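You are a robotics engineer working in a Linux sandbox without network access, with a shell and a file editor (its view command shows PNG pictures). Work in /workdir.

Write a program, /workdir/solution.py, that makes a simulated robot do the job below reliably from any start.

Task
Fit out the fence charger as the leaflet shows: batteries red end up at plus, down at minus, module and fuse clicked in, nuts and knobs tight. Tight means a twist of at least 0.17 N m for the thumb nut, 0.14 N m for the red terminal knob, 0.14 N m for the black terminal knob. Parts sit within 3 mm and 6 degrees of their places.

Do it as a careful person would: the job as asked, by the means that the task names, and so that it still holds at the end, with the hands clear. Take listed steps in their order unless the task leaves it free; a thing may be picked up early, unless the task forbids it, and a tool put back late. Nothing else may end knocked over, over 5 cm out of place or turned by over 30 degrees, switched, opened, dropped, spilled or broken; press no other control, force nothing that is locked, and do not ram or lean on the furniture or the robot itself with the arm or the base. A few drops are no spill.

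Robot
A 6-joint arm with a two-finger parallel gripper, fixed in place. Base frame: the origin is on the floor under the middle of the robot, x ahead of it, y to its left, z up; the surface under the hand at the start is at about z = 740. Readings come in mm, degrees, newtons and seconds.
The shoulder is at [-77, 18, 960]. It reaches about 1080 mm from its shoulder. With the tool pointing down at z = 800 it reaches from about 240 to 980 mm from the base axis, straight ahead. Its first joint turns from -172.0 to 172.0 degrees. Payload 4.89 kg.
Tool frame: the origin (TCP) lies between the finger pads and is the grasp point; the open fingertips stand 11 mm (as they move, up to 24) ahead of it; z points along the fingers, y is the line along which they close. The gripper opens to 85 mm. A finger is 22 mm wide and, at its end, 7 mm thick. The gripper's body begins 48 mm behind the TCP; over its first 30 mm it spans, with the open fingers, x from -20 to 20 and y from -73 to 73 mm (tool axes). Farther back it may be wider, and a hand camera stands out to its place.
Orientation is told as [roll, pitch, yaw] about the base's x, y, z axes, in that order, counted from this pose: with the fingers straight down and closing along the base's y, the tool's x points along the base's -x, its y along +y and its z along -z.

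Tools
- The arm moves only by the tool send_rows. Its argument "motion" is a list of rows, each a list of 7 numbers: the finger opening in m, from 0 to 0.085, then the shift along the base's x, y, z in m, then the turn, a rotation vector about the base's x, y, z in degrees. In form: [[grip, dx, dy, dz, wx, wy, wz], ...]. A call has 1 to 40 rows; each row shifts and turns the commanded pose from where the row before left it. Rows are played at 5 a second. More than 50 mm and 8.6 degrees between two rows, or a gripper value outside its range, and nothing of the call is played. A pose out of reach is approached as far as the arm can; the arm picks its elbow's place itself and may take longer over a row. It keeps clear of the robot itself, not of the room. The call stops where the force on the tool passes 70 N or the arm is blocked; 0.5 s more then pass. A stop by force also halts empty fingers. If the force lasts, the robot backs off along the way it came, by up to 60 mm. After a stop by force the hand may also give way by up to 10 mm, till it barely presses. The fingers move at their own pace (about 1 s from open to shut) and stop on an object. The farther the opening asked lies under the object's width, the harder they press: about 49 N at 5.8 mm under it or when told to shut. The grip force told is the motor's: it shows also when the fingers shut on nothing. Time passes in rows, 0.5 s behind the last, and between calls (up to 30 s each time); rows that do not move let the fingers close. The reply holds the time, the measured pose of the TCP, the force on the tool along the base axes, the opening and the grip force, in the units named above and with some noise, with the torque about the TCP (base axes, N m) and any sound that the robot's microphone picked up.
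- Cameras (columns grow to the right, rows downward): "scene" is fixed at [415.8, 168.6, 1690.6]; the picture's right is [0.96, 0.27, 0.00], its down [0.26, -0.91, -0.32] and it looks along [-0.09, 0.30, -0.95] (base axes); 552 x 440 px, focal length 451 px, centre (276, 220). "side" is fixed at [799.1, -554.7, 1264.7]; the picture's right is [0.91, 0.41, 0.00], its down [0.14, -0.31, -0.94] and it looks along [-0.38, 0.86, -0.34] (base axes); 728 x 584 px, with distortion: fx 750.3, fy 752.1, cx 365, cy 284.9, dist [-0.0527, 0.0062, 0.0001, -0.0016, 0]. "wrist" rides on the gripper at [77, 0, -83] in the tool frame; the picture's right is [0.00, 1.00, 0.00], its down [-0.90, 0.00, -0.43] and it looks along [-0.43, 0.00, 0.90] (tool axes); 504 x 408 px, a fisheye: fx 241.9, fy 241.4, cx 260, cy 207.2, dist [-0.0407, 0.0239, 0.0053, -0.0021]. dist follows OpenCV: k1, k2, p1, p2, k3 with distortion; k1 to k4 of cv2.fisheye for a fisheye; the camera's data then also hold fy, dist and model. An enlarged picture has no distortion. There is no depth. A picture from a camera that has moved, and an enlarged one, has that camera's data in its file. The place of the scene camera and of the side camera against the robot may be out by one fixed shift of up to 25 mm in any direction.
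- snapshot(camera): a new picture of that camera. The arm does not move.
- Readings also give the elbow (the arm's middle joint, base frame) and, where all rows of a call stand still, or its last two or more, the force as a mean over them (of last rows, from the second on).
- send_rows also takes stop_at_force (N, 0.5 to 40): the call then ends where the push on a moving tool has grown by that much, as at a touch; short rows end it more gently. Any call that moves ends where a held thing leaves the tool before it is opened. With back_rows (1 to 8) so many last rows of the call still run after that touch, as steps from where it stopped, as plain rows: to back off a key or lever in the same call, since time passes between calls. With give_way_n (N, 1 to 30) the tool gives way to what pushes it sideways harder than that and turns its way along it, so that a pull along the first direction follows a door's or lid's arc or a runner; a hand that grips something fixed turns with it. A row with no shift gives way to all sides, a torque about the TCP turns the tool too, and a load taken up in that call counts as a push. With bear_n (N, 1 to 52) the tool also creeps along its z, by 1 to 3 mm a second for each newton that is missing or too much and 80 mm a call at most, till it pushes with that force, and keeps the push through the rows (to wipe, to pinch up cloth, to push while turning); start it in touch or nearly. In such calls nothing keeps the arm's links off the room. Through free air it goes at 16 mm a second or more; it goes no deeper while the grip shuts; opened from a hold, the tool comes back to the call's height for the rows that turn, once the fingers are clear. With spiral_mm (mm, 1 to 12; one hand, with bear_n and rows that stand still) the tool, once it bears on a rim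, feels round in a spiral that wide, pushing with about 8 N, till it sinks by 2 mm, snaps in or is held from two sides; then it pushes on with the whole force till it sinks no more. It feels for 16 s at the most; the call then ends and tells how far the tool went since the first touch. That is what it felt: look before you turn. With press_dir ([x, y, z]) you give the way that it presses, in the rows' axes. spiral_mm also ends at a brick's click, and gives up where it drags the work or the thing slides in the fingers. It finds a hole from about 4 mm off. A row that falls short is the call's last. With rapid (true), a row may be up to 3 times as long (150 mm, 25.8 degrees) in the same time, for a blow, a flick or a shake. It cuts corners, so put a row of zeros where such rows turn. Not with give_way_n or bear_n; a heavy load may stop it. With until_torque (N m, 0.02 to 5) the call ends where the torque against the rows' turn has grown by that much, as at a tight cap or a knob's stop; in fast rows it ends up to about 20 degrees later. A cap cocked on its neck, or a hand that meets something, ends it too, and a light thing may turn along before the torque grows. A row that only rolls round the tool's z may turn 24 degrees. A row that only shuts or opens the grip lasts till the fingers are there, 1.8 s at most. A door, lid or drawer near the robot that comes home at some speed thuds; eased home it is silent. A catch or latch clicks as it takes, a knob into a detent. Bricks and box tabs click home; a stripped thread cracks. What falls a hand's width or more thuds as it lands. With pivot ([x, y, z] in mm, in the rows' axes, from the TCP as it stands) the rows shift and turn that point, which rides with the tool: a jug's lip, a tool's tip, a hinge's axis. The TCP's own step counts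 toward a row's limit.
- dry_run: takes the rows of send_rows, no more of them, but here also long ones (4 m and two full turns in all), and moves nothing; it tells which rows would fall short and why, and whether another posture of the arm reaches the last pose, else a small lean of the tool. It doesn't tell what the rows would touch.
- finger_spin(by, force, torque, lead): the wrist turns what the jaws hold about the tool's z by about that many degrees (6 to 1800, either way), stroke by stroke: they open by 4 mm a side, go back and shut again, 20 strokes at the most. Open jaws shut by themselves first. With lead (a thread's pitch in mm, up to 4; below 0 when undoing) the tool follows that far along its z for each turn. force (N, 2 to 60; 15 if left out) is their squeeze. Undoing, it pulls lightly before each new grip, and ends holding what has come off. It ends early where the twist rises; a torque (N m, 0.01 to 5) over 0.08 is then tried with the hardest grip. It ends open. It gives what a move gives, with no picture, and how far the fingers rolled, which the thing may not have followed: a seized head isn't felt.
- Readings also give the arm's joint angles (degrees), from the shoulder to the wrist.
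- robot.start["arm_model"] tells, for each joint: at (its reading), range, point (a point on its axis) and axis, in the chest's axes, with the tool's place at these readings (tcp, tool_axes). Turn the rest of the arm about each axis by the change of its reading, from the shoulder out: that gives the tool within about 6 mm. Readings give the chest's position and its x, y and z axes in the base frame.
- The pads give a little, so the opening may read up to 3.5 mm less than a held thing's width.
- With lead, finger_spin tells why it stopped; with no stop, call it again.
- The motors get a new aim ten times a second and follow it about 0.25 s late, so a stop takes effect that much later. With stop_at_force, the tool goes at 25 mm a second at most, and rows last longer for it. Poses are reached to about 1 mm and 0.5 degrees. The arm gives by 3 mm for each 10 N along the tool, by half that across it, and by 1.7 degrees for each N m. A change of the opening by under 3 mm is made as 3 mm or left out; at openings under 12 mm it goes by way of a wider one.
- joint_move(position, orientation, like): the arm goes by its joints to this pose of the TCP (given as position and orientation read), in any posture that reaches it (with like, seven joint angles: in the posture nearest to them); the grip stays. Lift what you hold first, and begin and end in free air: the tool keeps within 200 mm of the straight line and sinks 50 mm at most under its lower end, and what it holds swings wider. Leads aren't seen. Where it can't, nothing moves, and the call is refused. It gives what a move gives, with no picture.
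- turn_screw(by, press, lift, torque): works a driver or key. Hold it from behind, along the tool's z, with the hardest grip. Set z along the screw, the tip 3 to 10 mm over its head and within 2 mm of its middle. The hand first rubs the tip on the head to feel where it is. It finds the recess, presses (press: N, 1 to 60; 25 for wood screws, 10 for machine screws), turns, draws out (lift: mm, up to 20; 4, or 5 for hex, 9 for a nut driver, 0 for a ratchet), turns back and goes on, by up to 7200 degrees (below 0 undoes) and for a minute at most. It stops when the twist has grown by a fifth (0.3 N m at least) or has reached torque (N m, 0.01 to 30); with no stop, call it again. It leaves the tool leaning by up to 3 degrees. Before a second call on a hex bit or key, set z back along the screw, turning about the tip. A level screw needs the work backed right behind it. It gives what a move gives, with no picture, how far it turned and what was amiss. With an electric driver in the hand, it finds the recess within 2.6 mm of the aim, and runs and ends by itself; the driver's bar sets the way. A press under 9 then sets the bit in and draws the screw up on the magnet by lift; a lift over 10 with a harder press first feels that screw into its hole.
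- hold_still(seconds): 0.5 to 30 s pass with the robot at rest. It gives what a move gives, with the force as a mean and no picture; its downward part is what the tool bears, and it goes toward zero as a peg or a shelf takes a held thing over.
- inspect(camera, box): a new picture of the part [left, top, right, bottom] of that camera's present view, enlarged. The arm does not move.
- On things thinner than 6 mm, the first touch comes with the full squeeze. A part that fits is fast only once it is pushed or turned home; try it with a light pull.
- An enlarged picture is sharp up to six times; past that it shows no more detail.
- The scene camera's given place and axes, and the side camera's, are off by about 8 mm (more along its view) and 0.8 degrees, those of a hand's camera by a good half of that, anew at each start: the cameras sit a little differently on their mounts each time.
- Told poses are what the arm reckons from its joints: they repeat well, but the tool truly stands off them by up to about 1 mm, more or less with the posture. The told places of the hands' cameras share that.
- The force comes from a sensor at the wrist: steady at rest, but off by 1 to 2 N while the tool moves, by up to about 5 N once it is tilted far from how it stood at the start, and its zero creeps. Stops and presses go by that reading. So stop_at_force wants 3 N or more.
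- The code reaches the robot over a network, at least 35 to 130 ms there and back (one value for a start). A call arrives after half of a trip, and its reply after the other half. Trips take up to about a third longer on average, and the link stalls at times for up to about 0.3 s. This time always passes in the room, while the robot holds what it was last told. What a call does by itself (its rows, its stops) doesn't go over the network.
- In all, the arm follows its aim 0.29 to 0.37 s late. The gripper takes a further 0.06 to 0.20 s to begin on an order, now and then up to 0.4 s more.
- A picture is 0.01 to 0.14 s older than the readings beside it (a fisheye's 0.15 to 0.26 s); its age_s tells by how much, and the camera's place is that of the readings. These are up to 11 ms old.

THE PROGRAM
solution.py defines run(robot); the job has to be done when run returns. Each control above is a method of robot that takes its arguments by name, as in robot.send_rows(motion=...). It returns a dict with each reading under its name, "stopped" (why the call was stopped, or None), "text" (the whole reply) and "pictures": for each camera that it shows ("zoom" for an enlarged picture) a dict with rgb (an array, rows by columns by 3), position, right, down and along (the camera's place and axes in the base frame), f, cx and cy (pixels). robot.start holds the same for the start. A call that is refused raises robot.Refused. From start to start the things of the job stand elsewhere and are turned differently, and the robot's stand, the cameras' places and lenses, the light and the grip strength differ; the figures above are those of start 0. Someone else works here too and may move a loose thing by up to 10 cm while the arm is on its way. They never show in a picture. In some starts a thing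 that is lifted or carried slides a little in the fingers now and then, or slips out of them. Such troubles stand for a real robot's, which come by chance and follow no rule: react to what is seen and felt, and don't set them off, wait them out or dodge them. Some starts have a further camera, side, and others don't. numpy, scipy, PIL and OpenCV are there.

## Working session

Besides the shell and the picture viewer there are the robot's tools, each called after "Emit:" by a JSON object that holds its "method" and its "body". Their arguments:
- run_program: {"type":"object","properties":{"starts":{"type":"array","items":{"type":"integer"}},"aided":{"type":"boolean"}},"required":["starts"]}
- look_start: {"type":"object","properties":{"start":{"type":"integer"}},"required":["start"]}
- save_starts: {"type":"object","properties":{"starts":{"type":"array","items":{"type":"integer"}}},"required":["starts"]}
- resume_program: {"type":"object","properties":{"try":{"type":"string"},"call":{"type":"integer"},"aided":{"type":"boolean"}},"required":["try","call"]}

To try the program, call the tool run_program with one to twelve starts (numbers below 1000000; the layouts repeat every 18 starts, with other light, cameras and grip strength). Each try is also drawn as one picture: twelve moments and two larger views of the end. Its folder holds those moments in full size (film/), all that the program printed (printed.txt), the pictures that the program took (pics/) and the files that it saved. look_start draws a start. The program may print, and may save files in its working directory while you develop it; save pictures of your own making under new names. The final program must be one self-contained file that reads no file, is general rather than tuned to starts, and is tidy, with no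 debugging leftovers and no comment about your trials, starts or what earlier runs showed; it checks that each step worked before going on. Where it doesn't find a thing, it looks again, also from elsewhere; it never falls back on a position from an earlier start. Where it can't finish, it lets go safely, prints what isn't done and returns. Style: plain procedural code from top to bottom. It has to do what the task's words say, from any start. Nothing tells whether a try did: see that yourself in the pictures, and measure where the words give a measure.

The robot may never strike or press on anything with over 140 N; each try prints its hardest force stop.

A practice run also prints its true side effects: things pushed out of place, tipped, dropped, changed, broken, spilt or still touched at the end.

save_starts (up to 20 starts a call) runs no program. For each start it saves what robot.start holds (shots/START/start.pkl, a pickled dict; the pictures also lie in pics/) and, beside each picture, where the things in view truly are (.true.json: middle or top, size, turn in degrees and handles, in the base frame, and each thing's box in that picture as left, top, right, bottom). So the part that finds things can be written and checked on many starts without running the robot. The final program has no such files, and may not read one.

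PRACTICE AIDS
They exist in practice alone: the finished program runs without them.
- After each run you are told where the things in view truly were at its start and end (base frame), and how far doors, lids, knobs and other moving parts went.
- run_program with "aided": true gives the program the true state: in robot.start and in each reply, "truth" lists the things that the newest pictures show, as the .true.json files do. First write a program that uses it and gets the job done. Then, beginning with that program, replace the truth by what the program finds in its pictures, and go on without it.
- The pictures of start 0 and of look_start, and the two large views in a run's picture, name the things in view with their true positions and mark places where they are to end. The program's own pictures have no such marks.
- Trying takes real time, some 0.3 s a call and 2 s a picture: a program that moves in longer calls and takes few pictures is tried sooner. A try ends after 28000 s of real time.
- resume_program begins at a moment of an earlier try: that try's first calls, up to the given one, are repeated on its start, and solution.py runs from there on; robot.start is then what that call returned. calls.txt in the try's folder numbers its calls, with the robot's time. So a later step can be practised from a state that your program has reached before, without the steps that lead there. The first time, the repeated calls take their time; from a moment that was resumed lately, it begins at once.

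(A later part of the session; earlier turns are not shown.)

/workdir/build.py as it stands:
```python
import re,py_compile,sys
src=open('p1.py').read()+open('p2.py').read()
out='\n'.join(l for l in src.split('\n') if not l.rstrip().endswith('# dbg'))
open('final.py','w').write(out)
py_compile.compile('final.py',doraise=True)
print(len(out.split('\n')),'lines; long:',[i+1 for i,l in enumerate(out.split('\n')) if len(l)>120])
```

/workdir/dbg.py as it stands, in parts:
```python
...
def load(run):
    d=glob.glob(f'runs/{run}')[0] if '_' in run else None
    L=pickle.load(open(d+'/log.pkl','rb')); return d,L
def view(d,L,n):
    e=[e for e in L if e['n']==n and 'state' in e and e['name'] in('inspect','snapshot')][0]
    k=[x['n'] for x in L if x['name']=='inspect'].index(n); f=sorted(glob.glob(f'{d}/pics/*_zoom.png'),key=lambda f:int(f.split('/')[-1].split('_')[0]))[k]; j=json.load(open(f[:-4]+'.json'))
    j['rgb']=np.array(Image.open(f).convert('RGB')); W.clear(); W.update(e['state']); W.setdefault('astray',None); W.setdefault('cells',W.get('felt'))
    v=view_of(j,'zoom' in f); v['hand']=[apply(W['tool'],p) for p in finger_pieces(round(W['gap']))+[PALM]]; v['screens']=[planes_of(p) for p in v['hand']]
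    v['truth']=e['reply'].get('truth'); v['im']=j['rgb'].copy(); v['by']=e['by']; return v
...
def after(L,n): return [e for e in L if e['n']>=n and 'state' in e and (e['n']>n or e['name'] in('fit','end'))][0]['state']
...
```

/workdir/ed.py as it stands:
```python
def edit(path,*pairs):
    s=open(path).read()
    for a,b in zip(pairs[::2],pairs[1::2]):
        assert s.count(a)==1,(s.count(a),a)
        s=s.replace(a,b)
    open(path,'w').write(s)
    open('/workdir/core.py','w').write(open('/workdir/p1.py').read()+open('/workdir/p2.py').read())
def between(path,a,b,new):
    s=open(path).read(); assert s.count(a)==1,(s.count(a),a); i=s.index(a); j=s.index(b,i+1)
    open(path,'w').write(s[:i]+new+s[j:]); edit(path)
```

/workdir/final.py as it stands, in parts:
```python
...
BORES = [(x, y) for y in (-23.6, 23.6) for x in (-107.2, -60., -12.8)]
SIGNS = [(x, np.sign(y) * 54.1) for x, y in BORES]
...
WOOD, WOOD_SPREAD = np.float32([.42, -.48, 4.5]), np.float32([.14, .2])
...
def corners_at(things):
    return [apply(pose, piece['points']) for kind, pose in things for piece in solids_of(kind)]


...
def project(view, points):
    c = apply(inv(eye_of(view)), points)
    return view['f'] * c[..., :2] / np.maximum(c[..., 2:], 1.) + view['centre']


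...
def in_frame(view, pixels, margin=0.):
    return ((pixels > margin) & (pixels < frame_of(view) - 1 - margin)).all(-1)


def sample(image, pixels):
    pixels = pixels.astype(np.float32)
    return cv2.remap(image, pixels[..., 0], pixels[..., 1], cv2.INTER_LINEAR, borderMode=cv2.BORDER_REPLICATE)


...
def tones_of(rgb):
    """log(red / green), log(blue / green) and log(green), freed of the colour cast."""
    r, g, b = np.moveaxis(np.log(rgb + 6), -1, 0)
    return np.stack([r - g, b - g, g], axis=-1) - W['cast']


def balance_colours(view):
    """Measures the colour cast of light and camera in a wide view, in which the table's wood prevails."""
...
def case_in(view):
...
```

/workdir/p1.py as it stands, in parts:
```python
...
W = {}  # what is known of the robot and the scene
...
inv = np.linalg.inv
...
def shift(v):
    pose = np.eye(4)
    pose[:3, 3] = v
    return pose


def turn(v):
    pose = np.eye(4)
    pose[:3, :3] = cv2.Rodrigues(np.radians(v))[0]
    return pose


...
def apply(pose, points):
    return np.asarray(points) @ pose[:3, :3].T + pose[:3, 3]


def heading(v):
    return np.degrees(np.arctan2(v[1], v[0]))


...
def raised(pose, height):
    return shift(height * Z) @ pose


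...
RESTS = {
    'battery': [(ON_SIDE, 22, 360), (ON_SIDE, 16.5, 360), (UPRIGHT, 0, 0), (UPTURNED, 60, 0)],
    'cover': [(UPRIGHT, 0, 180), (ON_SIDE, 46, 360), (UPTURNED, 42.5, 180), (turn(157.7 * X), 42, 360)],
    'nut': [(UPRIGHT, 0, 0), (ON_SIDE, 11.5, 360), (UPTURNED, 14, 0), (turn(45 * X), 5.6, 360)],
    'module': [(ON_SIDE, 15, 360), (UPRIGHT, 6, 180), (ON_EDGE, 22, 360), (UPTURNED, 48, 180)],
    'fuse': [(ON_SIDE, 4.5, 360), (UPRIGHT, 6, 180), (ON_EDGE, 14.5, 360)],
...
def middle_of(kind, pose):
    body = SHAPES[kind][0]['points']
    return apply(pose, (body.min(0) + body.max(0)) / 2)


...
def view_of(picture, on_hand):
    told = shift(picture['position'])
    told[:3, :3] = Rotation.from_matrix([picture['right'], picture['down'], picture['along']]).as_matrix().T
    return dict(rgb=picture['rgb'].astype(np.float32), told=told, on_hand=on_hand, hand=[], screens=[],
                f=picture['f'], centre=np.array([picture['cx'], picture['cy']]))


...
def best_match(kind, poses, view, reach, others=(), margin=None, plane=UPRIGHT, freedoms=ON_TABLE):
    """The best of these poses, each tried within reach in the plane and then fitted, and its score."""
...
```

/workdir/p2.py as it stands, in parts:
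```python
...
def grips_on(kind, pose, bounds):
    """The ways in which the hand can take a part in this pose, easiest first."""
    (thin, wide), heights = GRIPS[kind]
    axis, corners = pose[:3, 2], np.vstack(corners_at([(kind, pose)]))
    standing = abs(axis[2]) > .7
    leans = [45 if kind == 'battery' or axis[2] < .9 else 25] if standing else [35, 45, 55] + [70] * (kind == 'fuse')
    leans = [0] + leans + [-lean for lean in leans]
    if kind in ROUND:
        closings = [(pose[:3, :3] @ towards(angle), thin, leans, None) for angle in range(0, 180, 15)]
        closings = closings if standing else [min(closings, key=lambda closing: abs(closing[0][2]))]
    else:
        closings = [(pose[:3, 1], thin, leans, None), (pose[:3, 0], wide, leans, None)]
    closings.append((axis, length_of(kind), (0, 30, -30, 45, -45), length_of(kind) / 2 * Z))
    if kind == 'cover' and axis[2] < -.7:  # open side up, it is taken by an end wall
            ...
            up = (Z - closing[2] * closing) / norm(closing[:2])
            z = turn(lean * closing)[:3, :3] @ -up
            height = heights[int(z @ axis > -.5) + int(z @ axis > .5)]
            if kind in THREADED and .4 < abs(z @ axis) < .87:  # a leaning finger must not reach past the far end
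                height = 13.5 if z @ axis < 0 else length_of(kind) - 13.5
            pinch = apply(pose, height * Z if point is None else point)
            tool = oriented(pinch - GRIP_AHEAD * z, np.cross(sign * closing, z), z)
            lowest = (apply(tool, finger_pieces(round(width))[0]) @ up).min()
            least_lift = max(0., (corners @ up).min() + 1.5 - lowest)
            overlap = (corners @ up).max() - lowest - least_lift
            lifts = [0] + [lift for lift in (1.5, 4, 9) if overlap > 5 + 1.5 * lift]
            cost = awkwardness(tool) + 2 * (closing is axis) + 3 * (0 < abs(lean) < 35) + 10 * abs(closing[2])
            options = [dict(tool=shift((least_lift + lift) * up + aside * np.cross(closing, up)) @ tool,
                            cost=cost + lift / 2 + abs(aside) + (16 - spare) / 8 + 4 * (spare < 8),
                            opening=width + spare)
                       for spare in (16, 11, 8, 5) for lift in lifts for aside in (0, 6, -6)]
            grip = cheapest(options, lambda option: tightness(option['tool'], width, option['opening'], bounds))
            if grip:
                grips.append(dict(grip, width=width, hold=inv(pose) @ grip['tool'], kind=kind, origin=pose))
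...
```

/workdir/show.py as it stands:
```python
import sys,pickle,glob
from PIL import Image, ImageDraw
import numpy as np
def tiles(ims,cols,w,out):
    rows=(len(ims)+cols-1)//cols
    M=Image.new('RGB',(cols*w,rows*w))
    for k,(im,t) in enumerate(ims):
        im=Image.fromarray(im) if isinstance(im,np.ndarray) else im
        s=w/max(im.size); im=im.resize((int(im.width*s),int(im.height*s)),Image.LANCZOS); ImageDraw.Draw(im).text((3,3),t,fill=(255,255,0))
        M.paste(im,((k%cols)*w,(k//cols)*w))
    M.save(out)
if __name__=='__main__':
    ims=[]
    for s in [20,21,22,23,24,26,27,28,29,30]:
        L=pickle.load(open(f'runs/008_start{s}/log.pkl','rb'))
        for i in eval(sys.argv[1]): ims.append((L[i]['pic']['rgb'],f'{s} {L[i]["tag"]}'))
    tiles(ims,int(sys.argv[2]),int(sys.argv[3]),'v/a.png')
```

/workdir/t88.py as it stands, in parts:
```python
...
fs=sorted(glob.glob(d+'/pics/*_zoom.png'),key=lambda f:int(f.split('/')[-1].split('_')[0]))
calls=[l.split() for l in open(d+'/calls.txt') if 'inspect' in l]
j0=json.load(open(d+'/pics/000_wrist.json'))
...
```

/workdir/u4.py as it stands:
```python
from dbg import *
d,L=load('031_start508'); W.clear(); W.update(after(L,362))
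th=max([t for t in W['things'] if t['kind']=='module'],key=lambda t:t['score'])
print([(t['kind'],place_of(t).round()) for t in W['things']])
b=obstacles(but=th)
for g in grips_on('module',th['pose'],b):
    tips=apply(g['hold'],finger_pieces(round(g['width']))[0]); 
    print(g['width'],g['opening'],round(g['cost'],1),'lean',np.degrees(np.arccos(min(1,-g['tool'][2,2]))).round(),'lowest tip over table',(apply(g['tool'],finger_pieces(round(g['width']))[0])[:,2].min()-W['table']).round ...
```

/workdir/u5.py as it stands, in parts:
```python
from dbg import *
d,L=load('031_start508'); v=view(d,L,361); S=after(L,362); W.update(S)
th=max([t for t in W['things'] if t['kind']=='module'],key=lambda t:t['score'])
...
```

View /workdir/v/a.png

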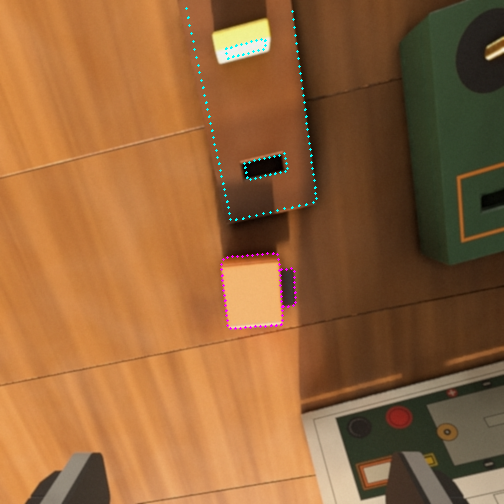

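```bash
cd /workdir; cat > u6.py <<'EOF'
from dbg import *
d,L=load('031_start508'); S=after(L,362); W.update(S)
th=max([t for t in W['things'] if t['kind']=='module'],key=lambda t:t['score'])
print(th['pose'].round(2))
d='runs/030_start508'
fs=sorted(glob.glob(d+'/pics/*_zoom.png'),key=lambda f:int(f.split('/')[-1].split('_')[0]))
calls=[int(l.split()[0]) for l in open(d+'/calls.txt') if 'inspect' in l]
ims=[]
for n in (328,330,353,373,393):
    f=fs[calls.index(n)]; j=json.load(open(f[:-4]+'.json')); j['rgb']=np.array(Image.open(f).convert('RGB')); v=view_of(j,True); v['im']=j['rgb'].copy()
    p,s=best_match('module',[th['pose']],v,10)
    print(n,'eye in module frame',apply(inv(p),v['told'][:3,3]).round(1),'module',middle_of('module',p).round(1),round(s,2), {k:j[k] for k in j if k not in('rgb','position','right','down','along','f','cx','cy')})
    if n==328:
        for o,h,per in RESTS['module']:
            rest=raised(o,W['table']+h); m=middle_of('module',rest); pl=middle_of('module',p)*[1,1,0]+m[2]*Z
            print([ (y,round(best_match('module',[shift(pl)@turn((y+heading(p[:3,0]))*Z)@shift(-m)@rest],v,10)[1],2)) for y in (0,90,180,270)])
EOF
python u6.py; sed -n 326,345p runs/030_start508/calls.txt | tr '\n' ';'
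```

```text
[[  0.79  -0.     0.62 544.08]
 [  0.62   0.    -0.79 520.79]
 [  0.     1.     0.   755.64]
 [  0.     0.     0.     1.  ]]
328 eye in module frame [-64.2 281.7  26.2] module [562.2 498.2 755.6] 0.7 {'age_s': 0.183}
[(0, np.float64(0.7)), (90, np.float64(0.26)), (180, np.float64(0.56)), (270, np.float64(0.42))]
[(0, np.float64(0.32)), (90, np.float64(0.25)), (180, np.float64(0.32)), (270, np.float64(0.25))]
[(0, np.float64(0.36)), (90, np.float64(0.38)), (180, np.float64(0.42)), (270, np.float64(0.39))]
[(0, np.float64(0.3)), (90, np.float64(0.22)), (180, np.float64(0.3)), (270, np.float64(0.22))]
330 eye in module frame [ -9.5 189.9  22.4] module [562.  497.9 755.6] 0.69 {'age_s': 0.175}
353 eye in module frame [ -8.9 189.7  23.9] module [556.8 502.6 755.6] 0.68 {'age_s': 0.192}
373 eye in module frame [ -9.7 189.6  23.5] module [551.8 507.9 755.6] 0.75 {'age_s': 0.17}
393 eye in module frame [  0.4 155.2 104.3] module [546.  511.2 755.6] 0.75 {'age_s': 0.175}
326 641.4 s inspect;327 644.3 s send_rows;328 644.4 s inspect;329 648.0 s send_rows;330 648.1 s inspect;331 649.4 s send_rows;332 652.2 s send_rows;333 653.3 s send_rows;334 654.5 s send_rows;335 655.6 s send_rows;336 657.6 s send_rows;337 659.5 s send_rows;338 660.9 s send_rows;339 662.6 s send_rows;340 665.6 s send_rows;341 665.7 s inspect;342 668.4 s send_rows;343 668.5 s inspect;344 671.8 s send_rows;345 671.8 s inspect;
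```

```bash
cd /workdir; cat > e11.py <<'EOF'
from ed import *
edit('p2.py',
"""    axis, corners = pose[:3, 2], np.vstack(corners_at([(kind, pose)]))
    standing = abs(axis[2]) > .7
""",
"""    axis, pieces = pose[:3, 2], corners_at([(kind, pose)])
    standing = abs(axis[2]) > .7
""",
"""            least_lift = max(0., (corners @ up).min() + 1.5 - lowest)
            overlap = (corners @ up).max() - lowest - least_lift
""",
"""            least_lift = max(0., (np.vstack(pieces) @ up).min() + 1.5 - lowest)
            tops = [(piece @ up).max() for piece in pieces]  # end to end, the fingers must meet the thinner end too
            overlap = (min(tops) if closing is axis else max(tops)) - lowest - least_lift
""")
EOF
python e11.py; python build.py; python u4.py; cp final.py final_v4.py; cp final.py solution.py
cat > pol.py <<'EOF'
import glob,json,sys,numpy as np,cv2
from PIL import Image,ImageDraw
from dbg import *
ims=[]
for d in sorted(glob.glob(f'runs/{sys.argv[1]}_*')):
    fs=sorted(glob.glob(d+'/pics/*_zoom.json'),key=lambda f:int(f.split('/')[-1].split('_')[0]))
    W.update(mount=np.eye(4),table=740.,wood=WOOD,cast=0.,astray=None,fitted=[])
    def get(f):
        j=json.load(open(f)); j['rgb']=np.array(Image.open(f[:-5]+'.png').convert('RGB')); v=view_of(j,True); v['im']=j['rgb']; return v
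    case=case_in(balance_colours(get(fs[0])))[0]; pick=None
    for f in fs[9:]:
        if json.load(open(f))['position'][2]<1120: continue
        v=get(f); px=project(v,apply(case,[[x,y,21] for x,y in BORES]+[[x,y,0] for x,y in SIGNS]))
        if not in_frame(v,px,10).all(): continue
        grid=apply(case,np.array([[(x,-y,8) for x in np.arange(-150,30,.7)] for y in np.arange(-72,72,.7)]))
        q=project(v,grid); im=sample(v['im'],q); t=tones_of(im.astype(np.float32))
        if ((t[...,0]>.6)&(t[...,1]>-.45)).mean()>.05: pick=im
    ims.append((Image.fromarray(pick) if pick is not None else Image.new('RGB',(257,206)),d.split('start')[1]))
out=Image.new('RGB',(260*6,210*((len(ims)+5)//6)))
for i,(im,t) in enumerate(ims):
    out.paste(im,(260*(i%6),210*(i//6))); ImageDraw.Draw(out).text((260*(i%6)+3,210*(i//6)+2),t,fill=(255,255,0))
out.save('v/a.png')
EOF
python pol.py 030
```

```text
1769 lines; long: []
[('module', array([562., 498., 756.])), ('fuse', array([452., 419., 768.])), ('red knob', array([278., 458., 754.])), ('black knob', array([240., 406., 754.]))]
44 60 0.4 lean 0.0 lowest tip over table 11.5 pinch in part [ 0. -0. 29.]
44 60 0.5 lean 0.0 lowest tip over table 11.5 pinch in part [ 0. -0. 29.]
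48.0 64.0 2.0 lean 0.0 lowest tip over table 12.2 pinch in part [ 0. -0. 24.]
44 60 2.5 lean 35.0 lowest tip over table 5.9 pinch in part [-0. -0. 24.]
48.0 64.0 5.0 lean 30.0 lowest tip over table 7.0 pinch in part [ 0.  0. 24.]
44 60 7.1 lean 35.0 lowest tip over table 14.9 pinch in part [-0.  9. 24.]
44 60 7.5 lean 45.0 lowest tip over table 13.8 pinch in part [-0.  9. 24.]
48.0 64.0 10.6 lean 30.0 lowest tip over table 7.0 pinch in part [-0.  0. 24.]
```

View /workdir/v/a.png

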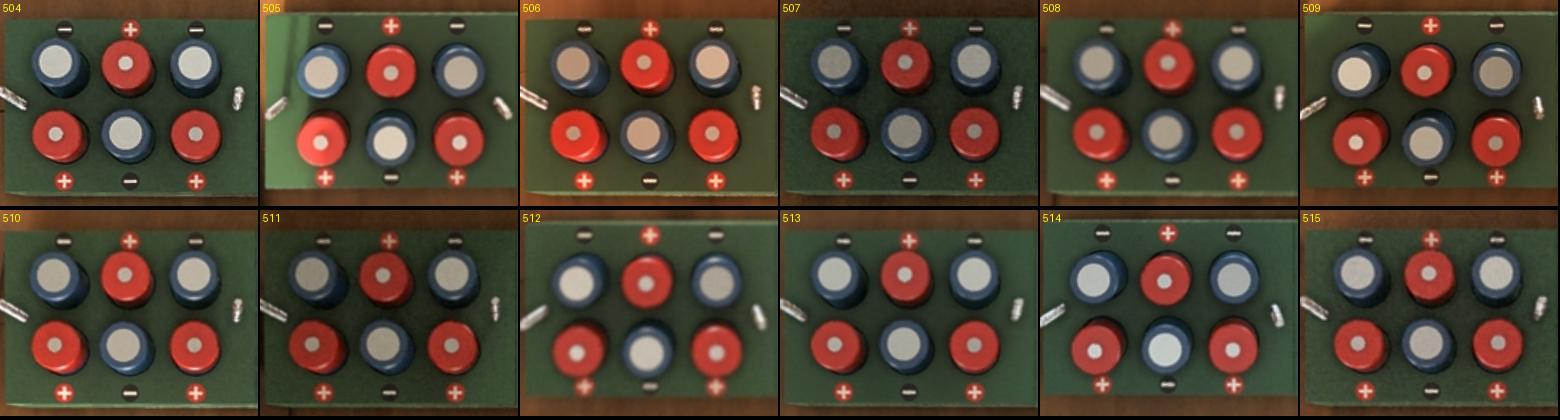

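Emit:
{"method": "run_program", "body": {"starts": [516,517,518,519,520,521,522,523,524,525,526,527]}}

```text
start 516: the program ran to its end; ended at 1142 s after 576 calls; force stops 0; side effects: none; picture: runs/032_start516/film.png
truly, at the start (base frame, mm): fence charger case middle [360.0, 633.0, 785.0], turned 118.0 degrees; battery middle [79.0, 819.0, 762.0], turned -45.0 degrees; battery middle [117.0, 778.0, 762.0], turned -45.0 degrees; battery middle [157.0, 739.0, 762.0], turned -45.0 degrees; battery middle [144.0, 884.0, 762.0], turned -45.0 degrees; battery middle [184.0, 844.0, 762.0], turned -45.0 degrees; battery middle [222.0, 804.0, 762.0], turned -45.0 degrees; battery cover middle [546.0, 311.0, 761.0], turned -109.0 degrees; thumb nut middle [165.0, 515.0, 747.0], turned 12.0 degrees; thumb nut middle [209.0, 538.0, 747.0], turned -116.0 degrees; red terminal knob middle [320.0, 474.0, 751.0], turned -11.0 degrees; black terminal knob middle [224.0, 388.0, 751.0], turned 140.0 degrees; pulse module middle [530.0, 495.0, 770.0], turned -45.0 degrees; blade fuse middle [300.0, 388.0, 744.0], turned -58.0 degrees
truly, at the end (base frame, mm): fence charger case middle [359.0, 632.0, 785.0], turned 118.0 degrees; battery middle [345.0, 610.0, 779.0], turned 149.0 degrees; battery middle [430.0, 549.0, 779.0], turned 163.0 degrees; battery middle [386.0, 632.0, 779.0], turned 175.0 degrees; battery middle [389.0, 527.0, 779.0], turned 132.0 degrees; battery middle [407.0, 591.0, 779.0], turned 160.0 degrees; battery middle [367.0, 568.0, 779.0], turned 160.0 degrees; battery cover middle [388.0, 581.0, 809.0], turned -62.0 degrees; thumb nut middle [423.0, 512.0, 821.0], turned -20.0 degrees; thumb nut middle [352.0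, 647.0, 821.0], turned -131.0 degrees; red terminal knob middle [362.0, 709.0, 799.0], turned 7.0 degrees; black terminal knob middle [335.0, 758.0, 799.0], turned 156.0 degrees; pulse module middle [276.0, 721.0, 802.0], turned -62.0 degrees; blade fuse middle [302.0, 672.0, 794.0], turned 118.0 degrees; leaflet middle [579.0, 769.0, 873.0], turned -43.0 degrees
Trying again: the fingers did not get hold of the cover.
The nut is tightened to 0.28 N m.
The nut is tightened to 0.32 N m.
The red knob is tightened to 0.26 N m.
The black knob is tightened to 0.26 N m.
Done: the fence charger is fitted out.

start 517: the program ran to its end; ended at 956 s after 521 calls; force stops 0; side effects: none; picture: runs/032_start517/film.png
truly, at the start (base frame, mm): fence charger case middle [478.0, 648.0, 785.0], turned -52.0 degrees; battery middle [150.0, 819.0, 762.0], turned -45.0 degrees; battery middle [188.0, 778.0, 762.0], turned -45.0 degrees; battery middle [228.0, 739.0, 762.0], turned -45.0 degrees; battery middle [215.0, 884.0, 762.0], turned -45.0 degrees; battery middle [254.0, 844.0, 762.0], turned -45.0 degrees; battery middle [293.0, 804.0, 762.0], turned -45.0 degrees; battery cover middle [723.0, 306.0, 761.0], turned -123.0 degrees; thumb nut middle [232.0, 502.0, 747.0], turned -36.0 degrees; thumb nut middle [414.0, 488.0, 747.0], turned -39.0 degrees; red terminal knob middle [324.0, 505.0, 751.0], turned 42.0 degrees; black terminal knob middle [463.0, 416.0, 751.0], turned -122.0 degrees; pulse module middle [627.0, 369.0, 755.0], turned -32.0 degrees; blade fuse middle [399.0, 378.0, 744.0], turned -111.0 degrees
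truly, at the end (base frame, mm): fence charger case middle [478.0, 646.0, 785.0], turned -52.0 degrees; battery middle [431.0, 746.0, 779.0], turned 95.0 degrees; battery middle [394.0, 717.0, 779.0], turned 156.0 degrees; battery middle [459.0, 708.0, 779.0], turned 141.0 degrees; battery middle [422.0, 679.0, 779.0], turned -175.0 degrees; battery middle [488.0, 671.0, 779.0], turned 169.0 degrees; battery middle [452.0, 643.0, 779.0], turned 141.0 degrees; battery cover middle [440.0, 695.0, 809.0], turned -52.0 degrees; thumb nut middle [395.0, 754.0, 821.0], turned -58.0 degrees; thumb nut middle [487.0, 634.0, 821.0], turned -45.0 degrees; red terminal knob middle [488.0, 571.0, 799.0], turned 36.0 degrees; black terminal knob middle [522.0, 526.0, 799.0], turned -115.0 degrees; pulse module middle [574.0, 573.0, 802.0], turned 128.0 degrees; blade fuse middle [541.0, 617.0, 794.0], turned -52.0 degrees; leaflet middle [573.0, 869.0, 873.0], turned -50.0 degrees
The nut is tightened to 0.29 N m.
The nut is tightened to 0.30 N m.
The red knob is tightened to 0.46 N m.
The black knob is tightened to 0.24 N m.
Done: the fence charger is fitted out.

start 518: the program ran to its end; ended at 1007 s after 538 calls; force stops 0; side effects: none; picture: runs/032_start518/film.png
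truly, at the start (base frame, mm): fence charger case middle [336.0, 711.0, 785.0], turned -38.0 degrees; battery middle [79.0, 890.0, 762.0], turned -45.0 degrees; battery middle [117.0, 849.0, 762.0], turned -45.0 degrees; battery middle [157.0, 809.0, 762.0], turned -45.0 degrees; battery middle [144.0, 955.0, 762.0], turned -45.0 degrees; battery middle [183.0, 915.0, 762.0], turned -45.0 degrees; battery middle [222.0, 874.0, 762.0], turned -45.0 degrees; battery cover middle [708.0, 533.0, 761.0], turned 74.0 degrees; thumb nut middle [147.0, 577.0, 747.0], turned -135.0 degrees; thumb nut middle [199.0, 567.0, 747.0], turned 113.0 degrees; red terminal knob middle [239.0, 501.0, 751.0], turned 78.0 degrees; black terminal knob middle [296.0, 528.0, 751.0], turned 79.0 degrees; pulse module middle [530.0, 566.0, 770.0], turned -45.0 degrees; blade fuse middle [348.0, 397.0, 744.0], turned 12.0 degrees; tree spindle middle [739.0, 244.0, 854.0], turned -45.0 degrees; pillar middle [817.0, 371.0, 834.0], turned -45.0 degrees
truly, at the end (base frame, mm): fence charger case middle [336.0, 711.0, 785.0], turned -38.0 degrees; battery middle [266.0, 796.0, 779.0], turned 109.0 degrees; battery middle [237.0, 759.0, 779.0], turned 155.0 degrees; battery middle [303.0, 768.0, 779.0], turned 153.0 degrees; battery middle [274.0, 731.0, 779.0], turned -159.0 degrees; battery middle [340.0, 738.0, 779.0], turned -176.0 degrees; battery middle [311.0, 701.0, 779.0], turned 155.0 degrees; battery cover middle [288.0, 748.0, 809.0], turned 142.0 degrees; thumb nut middle [229.0, 796.0, 821.0], turned -150.0 degrees; thumb nut middle [348.0, 701.0, 821.0], turned 90.0 degrees; red terminal knob middle [364.0, 641.0, 799.0], turned 76.0 degrees; black terminal knob middle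 [408.0, 606.0, 799.0], turned 72.0 degrees; pulse module middle [447.0, 664.0, 802.0], turned -38.0 degrees; blade fuse middle [404.0, 698.0, 794.0], turned -38.0 degrees; leaflet middle [429.0, 935.0, 873.0], turned -41.0 degrees
The nut is tightened to 0.29 N m.
The nut is tightened to 0.32 N m.
The red knob is tightened to 0.26 N m.
The black knob is tightened to 0.22 N m.
Done: the fence charger is fitted out.

start 519: the program ran to its end; ended at 1134 s after 605 calls; force stops 0; side effects: none; picture: runs/032_start519/film.png
truly, at the start (base frame, mm): fence charger case middle [334.0, 616.0, 785.0], turned -34.0 degrees; battery middle [44.0, 784.0, 762.0], turned -45.0 degrees; battery middle [82.0, 743.0, 762.0], turned -45.0 degrees; battery middle [122.0, 703.0, 762.0], turned -45.0 degrees; battery middle [109.0, 849.0, 762.0], turned -45.0 degrees; battery middle [148.0, 809.0, 762.0], turned -45.0 degrees; battery middle [187.0, 768.0, 762.0], turned -45.0 degrees; battery cover middle [621.0, 339.0, 761.0], turned -177.0 degrees; thumb nut middle [146.0, 624.0, 747.0], turned -43.0 degrees; thumb nut middle [227.0, 493.0, 747.0], turned 58.0 degrees; red terminal knob middle [320.0, 445.0, 751.0], turned -134.0 degrees; black terminal knob middle [303.0, 393.0, 751.0], turned 159.0 degrees; pulse module middle [517.0, 404.0, 755.0], turned -140.0 degrees; blade fuse middle [441.0, 333.0, 744.0], turned -3.0 degrees; leaflet middle [555.0, 729.0, 873.0], turned -49.0 degrees
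truly, at the end (base frame, mm): fence charger case middle [334.0, 614.0, 785.0], turned -34.0 degrees; battery middle [336.0, 641.0, 779.0], turned -170.0 degrees; battery middle [231.0, 654.0, 779.0], turned 161.0 degrees; battery middle [297.0, 667.0, 779.0], turned 159.0 degrees; battery middle [271.0, 628.0, 779.0], turned -170.0 degrees; battery middle [259.0, 694.0, 779.0], turned 114.0 degrees; battery middle [310.0, 602.0, 779.0], turned 148.0 degrees; battery cover middle [284.0, 647.0, 809.0], turned 146.0 degrees; thumb nut middle [221.0, 690.0, 821.0], turned -43.0 degrees; thumb nut middle [347.0, 605.0, 821.0], turned 40.0 degrees; red terminal knob middle [367.0, 546.0, 799.0], turned -128.0 degrees; black terminal knob middle [414.0, 514.0, 799.0], turned 157.0 degrees; pulse module middle [449.0, 575.0, 802.0], turned -34.0 degrees; blade fuse middle [403.0, 606.0, 794.0], turned -34.0 degrees; leaflet middle [555.0, 729.0, 873.0], turned -49.0 degrees
Trying again: the cover slipped out of the fingers.
The nut is tightened to 0.35 N m.
The nut is tightened to 0.28 N m.
The red knob is tightened to 0.45 N m.
The black knob is tightened to 0.25 N m.
Done: the fence charger is fitted out.

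start 520: the program ran to its end; ended at 1026 s after 524 calls; force stops 0; side effects: none; picture: runs/032_start520/film.png
truly, at the start (base frame, mm): fence charger case middle [459.0, 636.0, 785.0], turned -37.0 degrees; battery middle [150.0, 819.0, 762.0], turned -45.0 degrees; battery middle [188.0, 778.0, 762.0], turned -45.0 degrees; battery middle [228.0, 739.0, 762.0], turned -45.0 degrees; battery middle [215.0, 884.0, 762.0], turned -45.0 degrees; battery middle [254.0, 844.0, 762.0], turned -45.0 degrees; battery middle [293.0, 804.0, 762.0], turned -45.0 degrees; battery cover middle [625.0, 258.0, 761.0], turned 121.0 degrees; thumb nut middle [161.0, 590.0, 747.0], turned -21.0 degrees; thumb nut middle [358.0, 540.0, 747.0], turned -72.0 degrees; red terminal knob middle [425.0, 507.0, 751.0], turned -142.0 degrees; black terminal knob middle [324.0, 444.0, 751.0], turned 92.0 degrees; pulse module middle [601.0, 495.0, 770.0], turned -45.0 degrees; blade fuse middle [559.0, 452.0, 762.0], turned -45.0 degrees
truly, at the end (base frame, mm): fence charger case middle [459.0, 637.0, 785.0], turned -37.0 degrees; battery middle [463.0, 663.0, 779.0], turned -174.0 degrees; battery middle [360.0, 683.0, 779.0], turned 158.0 degrees; battery middle [425.0, 692.0, 779.0], turned 147.0 degrees; battery middle [388.0, 720.0, 779.0], turned 109.0 degrees; battery middle [397.0, 654.0, 779.0], turned -175.0 degrees; battery middle [435.0, 626.0, 779.0], turned 138.0 degrees; battery cover middle [411.0, 674.0, 809.0], turned 143.0 degrees; thumb nut middle [350.0, 719.0, 821.0], turned -37.0 degrees; thumb nut middle [472.0, 627.0, 821.0], turned -71.0 degrees; red terminal knob middle [489.0, 567.0, 799.0], turned -148.0 degrees;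 black terminal knob middle [533.0, 533.0, 799.0], turned 89.0 degrees; pulse module middle [572.0, 592.0, 802.0], turned -37.0 degrees; blade fuse middle [528.0, 625.0, 795.0], turned -37.0 degrees; leaflet middle [598.0, 820.0, 873.0], turned -43.0 degrees
The nut is tightened to 0.34 N m.
The nut is tightened to 0.29 N m.
The red knob is tightened to 0.25 N m.
The black knob is tightened to 0.24 N m.
Done: the fence charger is fitted out.

start 521: the program ran to its end; ended at 1206 s after 593 calls; force stops 0; side effects: none; picture: runs/032_start521/film.png
truly, at the start (base frame, mm): fence charger case middle [628.0, 121.0, 785.0], turned -89.0 degrees; battery middle [535.0, 473.0, 762.0], turned -90.0 degrees; battery middle [533.0, 417.0, 762.0], turned -90.0 degrees; battery middle [533.0, 361.0, 762.0], turned -90.0 degrees; battery middle [627.0, 473.0, 762.0], turned -90.0 degrees; battery middle [627.0, 417.0, 762.0], turned -90.0 degrees; battery middle [625.0, 361.0, 762.0], turned -90.0 degrees; battery cover middle [695.0, -210.0, 761.0], turned 15.0 degrees; thumb nut middle [477.0, 312.0, 747.0], turned -88.0 degrees; thumb nut middle [404.0, 212.0, 747.0], turned -164.0 degrees; red terminal knob middle [403.0, 145.0, 751.0], turned -73.0 degrees; black terminal knob middle [502.0, 92.0, 751.0], turned 22.0 degrees; pulse module middle [625.0, -75.0, 770.0], turned -90.0 degrees; blade fuse middle [565.0, -75.0, 762.0], turned -90.0 degrees; pillar middle [690.0, -415.0, 834.0], turned -90.0 degrees; tree spindle middle [545.0, -450.0, 854.0], turned -90.0 degrees
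truly, at the end (base frame, mm): fence charger case middle [627.0, 121.0, 785.0], turned -89.0 degrees; battery middle [649.0, 229.0, 779.0], turned 58.0 degrees; battery middle [601.0, 228.0, 779.0], turned 106.0 degrees; battery middle [648.0, 182.0, 779.0], turned 104.0 degrees; battery middle [602.0, 181.0, 779.0], turned 136.0 degrees; battery middle [650.0, 134.0, 779.0], turned 119.0 degrees; battery middle [603.0, 134.0, 779.0], turned 88.0 degrees; battery cover middle [625.0, 181.0, 809.0], turned 91.0 degrees; thumb nut middle [624.0, 257.0, 821.0], turned -105.0 degrees; thumb nut middle [627.0, 105.0, 821.0], turned 166.0 degrees; red terminal knob middle [590.0, 54.0, 799.0], turned -89.0 degrees; black terminal knob middle [591.0, -2.0, 799.0], turned 8.0 degrees; pulse module middle [661.0, 5.0, 802.0], turned -89.0 degrees; blade fuse middle [660.0, 60.0, 794.0], turned -89.0 degrees; leaflet middle [847.0, 160.0, 873.0], turned -99.0 degrees
The nut is tightened to 0.28 N m.
The nut is tightened to 0.30 N m.
The red knob is tightened to 0.35 N m.
Trying again: the fingers did not get hold of the black knob.
The black knob is tightened to 0.23 N m.
Done: the fence charger is fitted out.

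start 522: the program ran to its end; ended at 1181 s after 584 calls; force stops 0; side effects: none; picture: runs/032_start522/film.png
truly, at the start (base frame, mm): fence charger case middle [393.0, 506.0, 785.0], turned -46.0 degrees; battery middle [114.0, 713.0, 762.0], turned -45.0 degrees; battery middle [153.0, 672.0, 762.0], turned -45.0 degrees; battery middle [192.0, 633.0, 762.0], turned -45.0 degrees; battery middle [179.0, 778.0, 762.0], turned -45.0 degrees; battery middle [219.0, 738.0, 762.0], turned -45.0 degrees; battery middle [257.0, 698.0, 762.0], turned -45.0 degrees; battery cover middle [456.0, 234.0, 761.0], turned 145.0 degrees; thumb nut middle [149.0, 567.0, 747.0], turned -100.0 degrees; thumb nut middle [215.0, 529.0, 747.0], turned -35.0 degrees; red terminal knob middle [231.0, 434.0, 751.0], turned 68.0 degrees; black terminal knob middle [319.0, 424.0, 751.0], turned 8.0 degrees; pulse module middle [548.0, 535.0, 755.0], turned 50.0 degrees; blade fuse middle [523.0, 346.0, 762.0], turned -45.0 degrees; leaflet middle [607.0, 714.0, 873.0], turned -43.0 degrees
truly, at the end (base frame, mm): fence charger case middle [392.0, 505.0, 785.0], turned -46.0 degrees; battery middle [400.0, 532.0, 779.0], turned 178.0 degrees; battery middle [301.0, 566.0, 779.0], turned 147.0 degrees; battery middle [367.0, 565.0, 779.0], turned 142.0 degrees; battery middle [334.0, 532.0, 779.0], turned -167.0 degrees; battery middle [335.0, 600.0, 779.0], turned 102.0 degrees; battery middle [367.0, 498.0, 779.0], turned 143.0 degrees; battery cover middle [350.0, 549.0, 809.0], turned -46.0 degrees; thumb nut middle [298.0, 603.0, 821.0], turned -112.0 degrees; thumb nut middle [403.0, 494.0, 821.0], turned -68.0 degrees; red terminal knob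 middle [410.0, 431.0, 799.0], turned 68.0 degrees; black terminal knob middle [449.0, 391.0, 799.0], turned -5.0 degrees; pulse module middle [496.0, 443.0, 802.0], turned 135.0 degrees; blade fuse middle [459.0, 482.0, 795.0], turned -45.0 degrees; leaflet middle [607.0, 714.0, 873.0], turned -43.0 degrees
The nut is tightened to 0.29 N m.
The nut is tightened to 0.29 N m.
Trying again: the module is no longer where it was.
The red knob is tightened to 0.37 N m.
The black knob is tightened to 0.25 N m.
Done: the fence charger is fitted out.

start 523: the program ran to its end; ended at 1122 s after 618 calls; force stops 0; side effects: none; picture: runs/032_start523/film.png
truly, at the start (base frame, mm): fence charger case middle [282.0, 615.0, 785.0], turned 122.0 degrees; battery middle [8.0, 819.0, 762.0], turned -45.0 degrees; battery middle [47.0, 778.0, 762.0], turned -45.0 degrees; battery middle [86.0, 739.0, 762.0], turned -45.0 degrees; battery middle [73.0, 884.0, 762.0], turned -45.0 degrees; battery middle [113.0, 844.0, 762.0], turned -45.0 degrees; battery middle [151.0, 804.0, 762.0], turned -45.0 degrees; battery cover middle [579.0, 353.0, 761.0], turned -98.0 degrees; thumb nut middle [151.0, 488.0, 747.0], turned -83.0 degrees; thumb nut middle [182.0, 451.0, 747.0], turned -44.0 degrees; red terminal knob middle [239.0, 457.0, 751.0], turned 20.0 degrees; black terminal knob middle [342.0, 404.0, 751.0], turned -21.0 degrees; pulse module middle [504.0, 562.0, 755.0], turned -136.0 degrees; blade fuse middle [422.0, 383.0, 744.0], turned 56.0 degrees
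truly, at the end (base frame, mm): fence charger case middle [281.0, 615.0, 785.0], turned 122.0 degrees; battery middle [268.0, 591.0, 779.0], turned 152.0 degrees; battery middle [357.0, 537.0, 779.0], turned 166.0 degrees; battery middle [307.0, 617.0, 779.0], turned 179.0 degrees; battery middle [332.0, 577.0, 779.0], turned 163.0 degrees; battery middle [318.0, 512.0, 779.0], turned 136.0 degrees; battery middle [292.0, 551.0, 779.0], turned 168.0 degrees; battery cover middle [313.0, 565.0, 809.0], turned -58.0 degrees; thumb nut middle [272.0, 628.0, 821.0], turned -98.0 degrees; thumb nut middle [353.0, 500.0, 821.0], turned -100.0 degrees; red terminal knob middle [278.0, 691.0, 799.0], turned 21.0 degrees; black terminal knob middle [248.0, 738.0, 799.0], turned 1.0 degrees; pulse module middle [191.0, 697.0, 802.0], turned 122.0 degrees; blade fuse middle [220.0, 651.0, 794.0], turned 122.0 degrees; leaflet middle [490.0, 811.0, 873.0], turned -39.0 degrees
The nut is tightened to 0.29 N m.
The nut is tightened to 0.36 N m.
The red knob is tightened to 0.23 N m.
The black knob is tightened to 0.26 N m.
Done: the fence charger is fitted out.

start 524: the program ran to its end; ended at 1276 s after 646 calls; force stops 0; side effects: none; picture: runs/032_start524/film.png
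truly, at the start (base frame, mm): fence charger case middle [325.0, 657.0, 785.0], turned -49.0 degrees; battery middle [79.0, 890.0, 762.0], turned -45.0 degrees; battery middle [117.0, 849.0, 762.0], turned -45.0 degrees; battery middle [157.0, 809.0, 762.0], turned -45.0 degrees; battery middle [144.0, 955.0, 762.0], turned -45.0 degrees; battery middle [183.0, 915.0, 762.0], turned -45.0 degrees; battery middle [222.0, 874.0, 762.0], turned -45.0 degrees; battery cover middle [570.0, 415.0, 761.0], turned -120.0 degrees; thumb nut middle [127.0, 691.0, 747.0], turned -65.0 degrees; thumb nut middle [215.0, 484.0, 747.0], turned -95.0 degrees; red terminal knob middle [214.0, 567.0, 751.0], turned 139.0 degrees; black terminal knob middle [304.0, 493.0, 751.0], turned -48.0 degrees; pulse module middle [530.0, 566.0, 770.0], turned -45.0 degrees; blade fuse middle [431.0, 482.0, 744.0], turned -123.0 degrees
truly, at the end (base frame, mm): fence charger case middle [326.0, 656.0, 785.0], turned -49.0 degrees; battery middle [274.0, 753.0, 779.0], turned -171.0 degrees; battery middle [238.0, 723.0, 779.0], turned 161.0 degrees; battery middle [304.0, 717.0, 779.0], turned 174.0 degrees; battery middle [268.0, 686.0, 779.0], turned 175.0 degrees; battery middle [334.0, 682.0, 779.0], turned 173.0 degrees; battery middle [299.0, 651.0, 779.0], turned 144.0 degrees; battery cover middle [287.0, 701.0, 809.0], turned -50.0 degrees; thumb nut middle [237.0, 759.0, 821.0], turned -78.0 degrees; thumb nut middle [336.0, 644.0, 821.0], turned -115.0 degrees; red terminal knob middle [340.0, 581.0, 799.0], turned 141.0 degrees; black terminal knob middle [376.0, 539.0, 799.0], turned -53.0 degrees; pulse module middle [426.0, 589.0, 802.0], turned -50.0 degrees; blade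 fuse middle [390.0, 630.0, 794.0], turned -50.0 degrees; leaflet middle [609.0, 768.0, 873.0], turned -45.0 degrees
Trying again: the battery is no longer where it was.
The nut is tightened to 0.29 N m.
The nut is tightened to 0.29 N m.
Trying again: the fuse has to be taken another way.
The red knob is tightened to 0.25 N m.
The black knob is tightened to 0.55 N m.
Done: the fence charger is fitted out.

start 525: the program ran to its end; ended at 1005 s after 563 calls; force stops 0; side effects: none; picture: runs/032_start525/film.png
truly, at the start (base frame, mm): fence charger case middle [397.0, 645.0, 785.0], turned -39.0 degrees; battery middle [79.0, 819.0, 762.0], turned -45.0 degrees; battery middle [117.0, 778.0, 762.0], turned -45.0 degrees; battery middle [157.0, 739.0, 762.0], turned -45.0 degrees; battery middle [144.0, 884.0, 762.0], turned -45.0 degrees; battery middle [184.0, 844.0, 762.0], turned -45.0 degrees; battery middle [222.0, 804.0, 762.0], turned -45.0 degrees; battery cover middle [632.0, 340.0, 761.0], turned -14.0 degrees; thumb nut middle [217.0, 653.0, 747.0], turned 94.0 degrees; thumb nut middle [256.0, 609.0, 747.0], turned -117.0 degrees; red terminal knob middle [261.0, 537.0, 751.0], turned -159.0 degrees; black terminal knob middle [393.0, 471.0, 751.0], turned 37.0 degrees; pulse module middle [530.0, 495.0, 770.0], turned -45.0 degrees; blade fuse middle [395.0, 386.0, 744.0], turned -169.0 degrees
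truly, at the end (base frame, mm): fence charger case middle [397.0, 645.0, 785.0], turned -39.0 degrees; battery middle [328.0, 731.0, 779.0], turned 109.0 degrees; battery middle [298.0, 693.0, 779.0], turned 150.0 degrees; battery middle [364.0, 701.0, 779.0], turned 152.0 degrees; battery middle [335.0, 664.0, 779.0], turned -176.0 degrees; battery middle [401.0, 671.0, 779.0], turned 170.0 degrees; battery middle [372.0, 634.0, 779.0], turned 139.0 degrees; battery cover middle [350.0, 682.0, 809.0], turned 142.0 degrees; thumb nut middle [291.0, 730.0, 821.0], turned 83.0 degrees; thumb nut middle [409.0, 635.0, 821.0], turned -136.0 degrees; red terminal knob middle [424.0, 574.0, 799.0], turned -164.0 degrees; black terminal knob middle [468.0, 539.0, 799.0], turned 27.0 degrees; pulse module middle [508.0, 596.0, 802.0], turned -38.0 degrees; blade fuse middle [465.0, 631.0, 794.0], turned -38.0 degrees; leaflet middle [539.0, 791.0, 873.0], turned -44.0 degrees
The nut is tightened to 0.30 N m.
The nut is tightened to 0.30 N m.
The red knob is tightened to 0.25 N m.
The black knob is tightened to 0.39 N m.
Done: the fence charger is fitted out.

start 526: the program ran to its end; ended at 1106 s after 578 calls; force stops 0; side effects: none; picture: runs/032_start526/film.png
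truly, at the start (base frame, mm): fence charger case middle [326.0, 634.0, 785.0], turned -41.0 degrees; battery middle [44.0, 784.0, 762.0], turned -45.0 degrees; battery middle [82.0, 743.0, 762.0], turned -45.0 degrees; battery middle [122.0, 703.0, 762.0], turned -45.0 degrees; battery middle [109.0, 849.0, 762.0], turned -45.0 degrees; battery middle [148.0, 809.0, 762.0], turned -45.0 degrees; battery middle [187.0, 768.0, 762.0], turned -45.0 degrees; battery cover middle [470.0, 230.0, 761.0], turned 46.0 degrees; thumb nut middle [148.0, 617.0, 747.0], turned 18.0 degrees; thumb nut middle [235.0, 539.0, 747.0], turned -70.0 degrees; red terminal knob middle [279.0, 457.0, 751.0], turned -74.0 degrees; black terminal knob middle [241.0, 405.0, 751.0], turned -32.0 degrees; pulse module middle [560.0, 500.0, 755.0], turned 38.0 degrees; blade fuse middle [453.0, 417.0, 762.0], turned -45.0 degrees
truly, at the end (base frame, mm): fence charger case middle [325.0, 635.0, 785.0], turned -41.0 degrees; battery middle [259.0, 723.0, 779.0], turned -147.0 degrees; battery middle [229.0, 688.0, 779.0], turned 151.0 degrees; battery middle [295.0, 693.0, 779.0], turned 151.0 degrees; battery middle [264.0, 657.0, 779.0], turned -163.0 degrees; battery middle [331.0, 661.0, 779.0], turned 170.0 degrees; battery middle [299.0, 626.0, 779.0], turned 152.0 degrees; battery cover middle [280.0, 674.0, 809.0], turned 139.0 degrees; thumb nut middle [337.0, 624.0, 821.0], turned -23.0 degrees; thumb nut middle [222.0, 724.0, 821.0], turned -80.0 degrees; red terminal knob middle [350.0, 563.0, 799.0], turned -63.0 degrees; black terminal knob middle [392.0, 526.0, 799.0], turned -27.0 degrees; pulse module middle [435.0, 582.0, 802.0], turned 139.0 degrees; blade fuse middle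 [393.0, 619.0, 794.0], turned -41.0 degrees; leaflet middle [529.0, 796.0, 873.0], turned -40.0 degrees
The nut is tightened to 0.33 N m.
The nut is tightened to 0.34 N m.
The red knob is tightened to 0.26 N m.
The black knob is tightened to 0.24 N m.
Done: the fence charger is fitted out.

start 527: the program ran to its end; ended at 1120 s after 614 calls; force stops 0; side effects: none; picture: runs/032_start527/film.png
truly, at the start (base frame, mm): fence charger case middle [588.0, 258.0, 785.0], turned 108.0 degrees; battery middle [535.0, 573.0, 762.0], turned -90.0 degrees; battery middle [533.0, 517.0, 762.0], turned -90.0 degrees; battery middle [533.0, 461.0, 762.0], turned -90.0 degrees; battery middle [627.0, 573.0, 762.0], turned -90.0 degrees; battery middle [627.0, 517.0, 762.0], turned -90.0 degrees; battery middle [625.0, 461.0, 762.0], turned -90.0 degrees; battery cover middle [455.0, -177.0, 761.0], turned -46.0 degrees; thumb nut middle [449.0, 327.0, 747.0], turned -140.0 degrees; thumb nut middle [398.0, 304.0, 747.0], turned 91.0 degrees; red terminal knob middle [392.0, 212.0, 751.0], turned 24.0 degrees; black terminal knob middle [453.0, 23.0, 751.0], turned 129.0 degrees; pulse module middle [671.0, -57.0, 755.0], turned 180.0 degrees; blade fuse middle [556.0, -42.0, 744.0], turned -66.0 degrees
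truly, at the end (base frame, mm): fence charger case middle [588.0, 259.0, 785.0], turned 108.0 degrees; battery middle [570.0, 239.0, 779.0], turned 107.0 degrees; battery middle [615.0, 254.0, 779.0], turned 62.0 degrees; battery middle [644.0, 165.0, 779.0], turned 154.0 degrees; battery middle [599.0, 149.0, 779.0], turned 47.0 degrees; battery middle [629.0, 210.0, 779.0], turned 152.0 degrees; battery middle [584.0, 194.0, 779.0], turned 137.0 degrees; battery cover middle [607.0, 203.0, 809.0], turned -72.0 degrees; thumb nut middle [583.0, 274.0, 821.0], turned -150.0 degrees; thumb nut middle [631.0, 130.0, 821.0], turned 45.0 degrees; red terminal knob middle [603.0, 333.0, 799.0], turned 28.0 degrees; black terminal knob middle [586.0, 386.0, 799.0], turned 166.0 degrees; pulse module middle [521.0, 360.0, 802.0], turned -72.0 degrees; blade fuse middle [538.0, 307.0, 794.0], turned 108.0 degrees; leaflet middle [869.0, 146.0, 873.0], turned -87.0 degrees
Trying again: the fingers did not get hold of the nut.
The nut is tightened to 0.29 N m.
The nut is tightened to 0.30 N m.
The red knob is tightened to 0.31 N m.
The black knob is tightened to 0.26 N m.
Done: the fence charger is fitted out.
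```

```bash
cd /workdir; python pol.py 032; cp v/a.png v/b.png; cat > u7.py <<'EOF'
import glob
from PIL import Image
from show import tiles
ims=[]
for d in sorted(glob.glob('runs/032_*')):
    f=sorted(glob.glob(d+'/pics/*_zoom.png'),key=lambda f:int(f.split('/')[-1].split('_')[0]))[-1]
    ims.append((Image.open(f).convert('RGB'),d[-3:]))
tiles(ims,4,380,'v/a.png')
EOF
python u7.py; cmp solution.py final_v4.py && echo same; grep -n "dbg\|open(\|truth\|import " solution.py; python -m pyflakes solution.py 2>&1 | head; grep -n "print(" solution.py
```

```text
same
7:import functools
8:import itertools
10:import cv2
11:import numpy as np
12:from scipy.optimize import least_squares
13:from scipy.spatial import ConvexHull
14:from scipy.spatial.transform import Rotation
python3.13: No module named pyflakes
1622:            print(f'The {kind} is tightened to {twist:.2f} N m.')
1734:            print(f'Trying again: {trouble}.')
1761:        print(f'Stopped: {trouble}.')
1767:        print(f'The hand stays where it is: {trouble}.')
1768:    print('Not done: ' + ', '.join(missing()) if missing() else 'Done: the fence charger is fitted out.')
```

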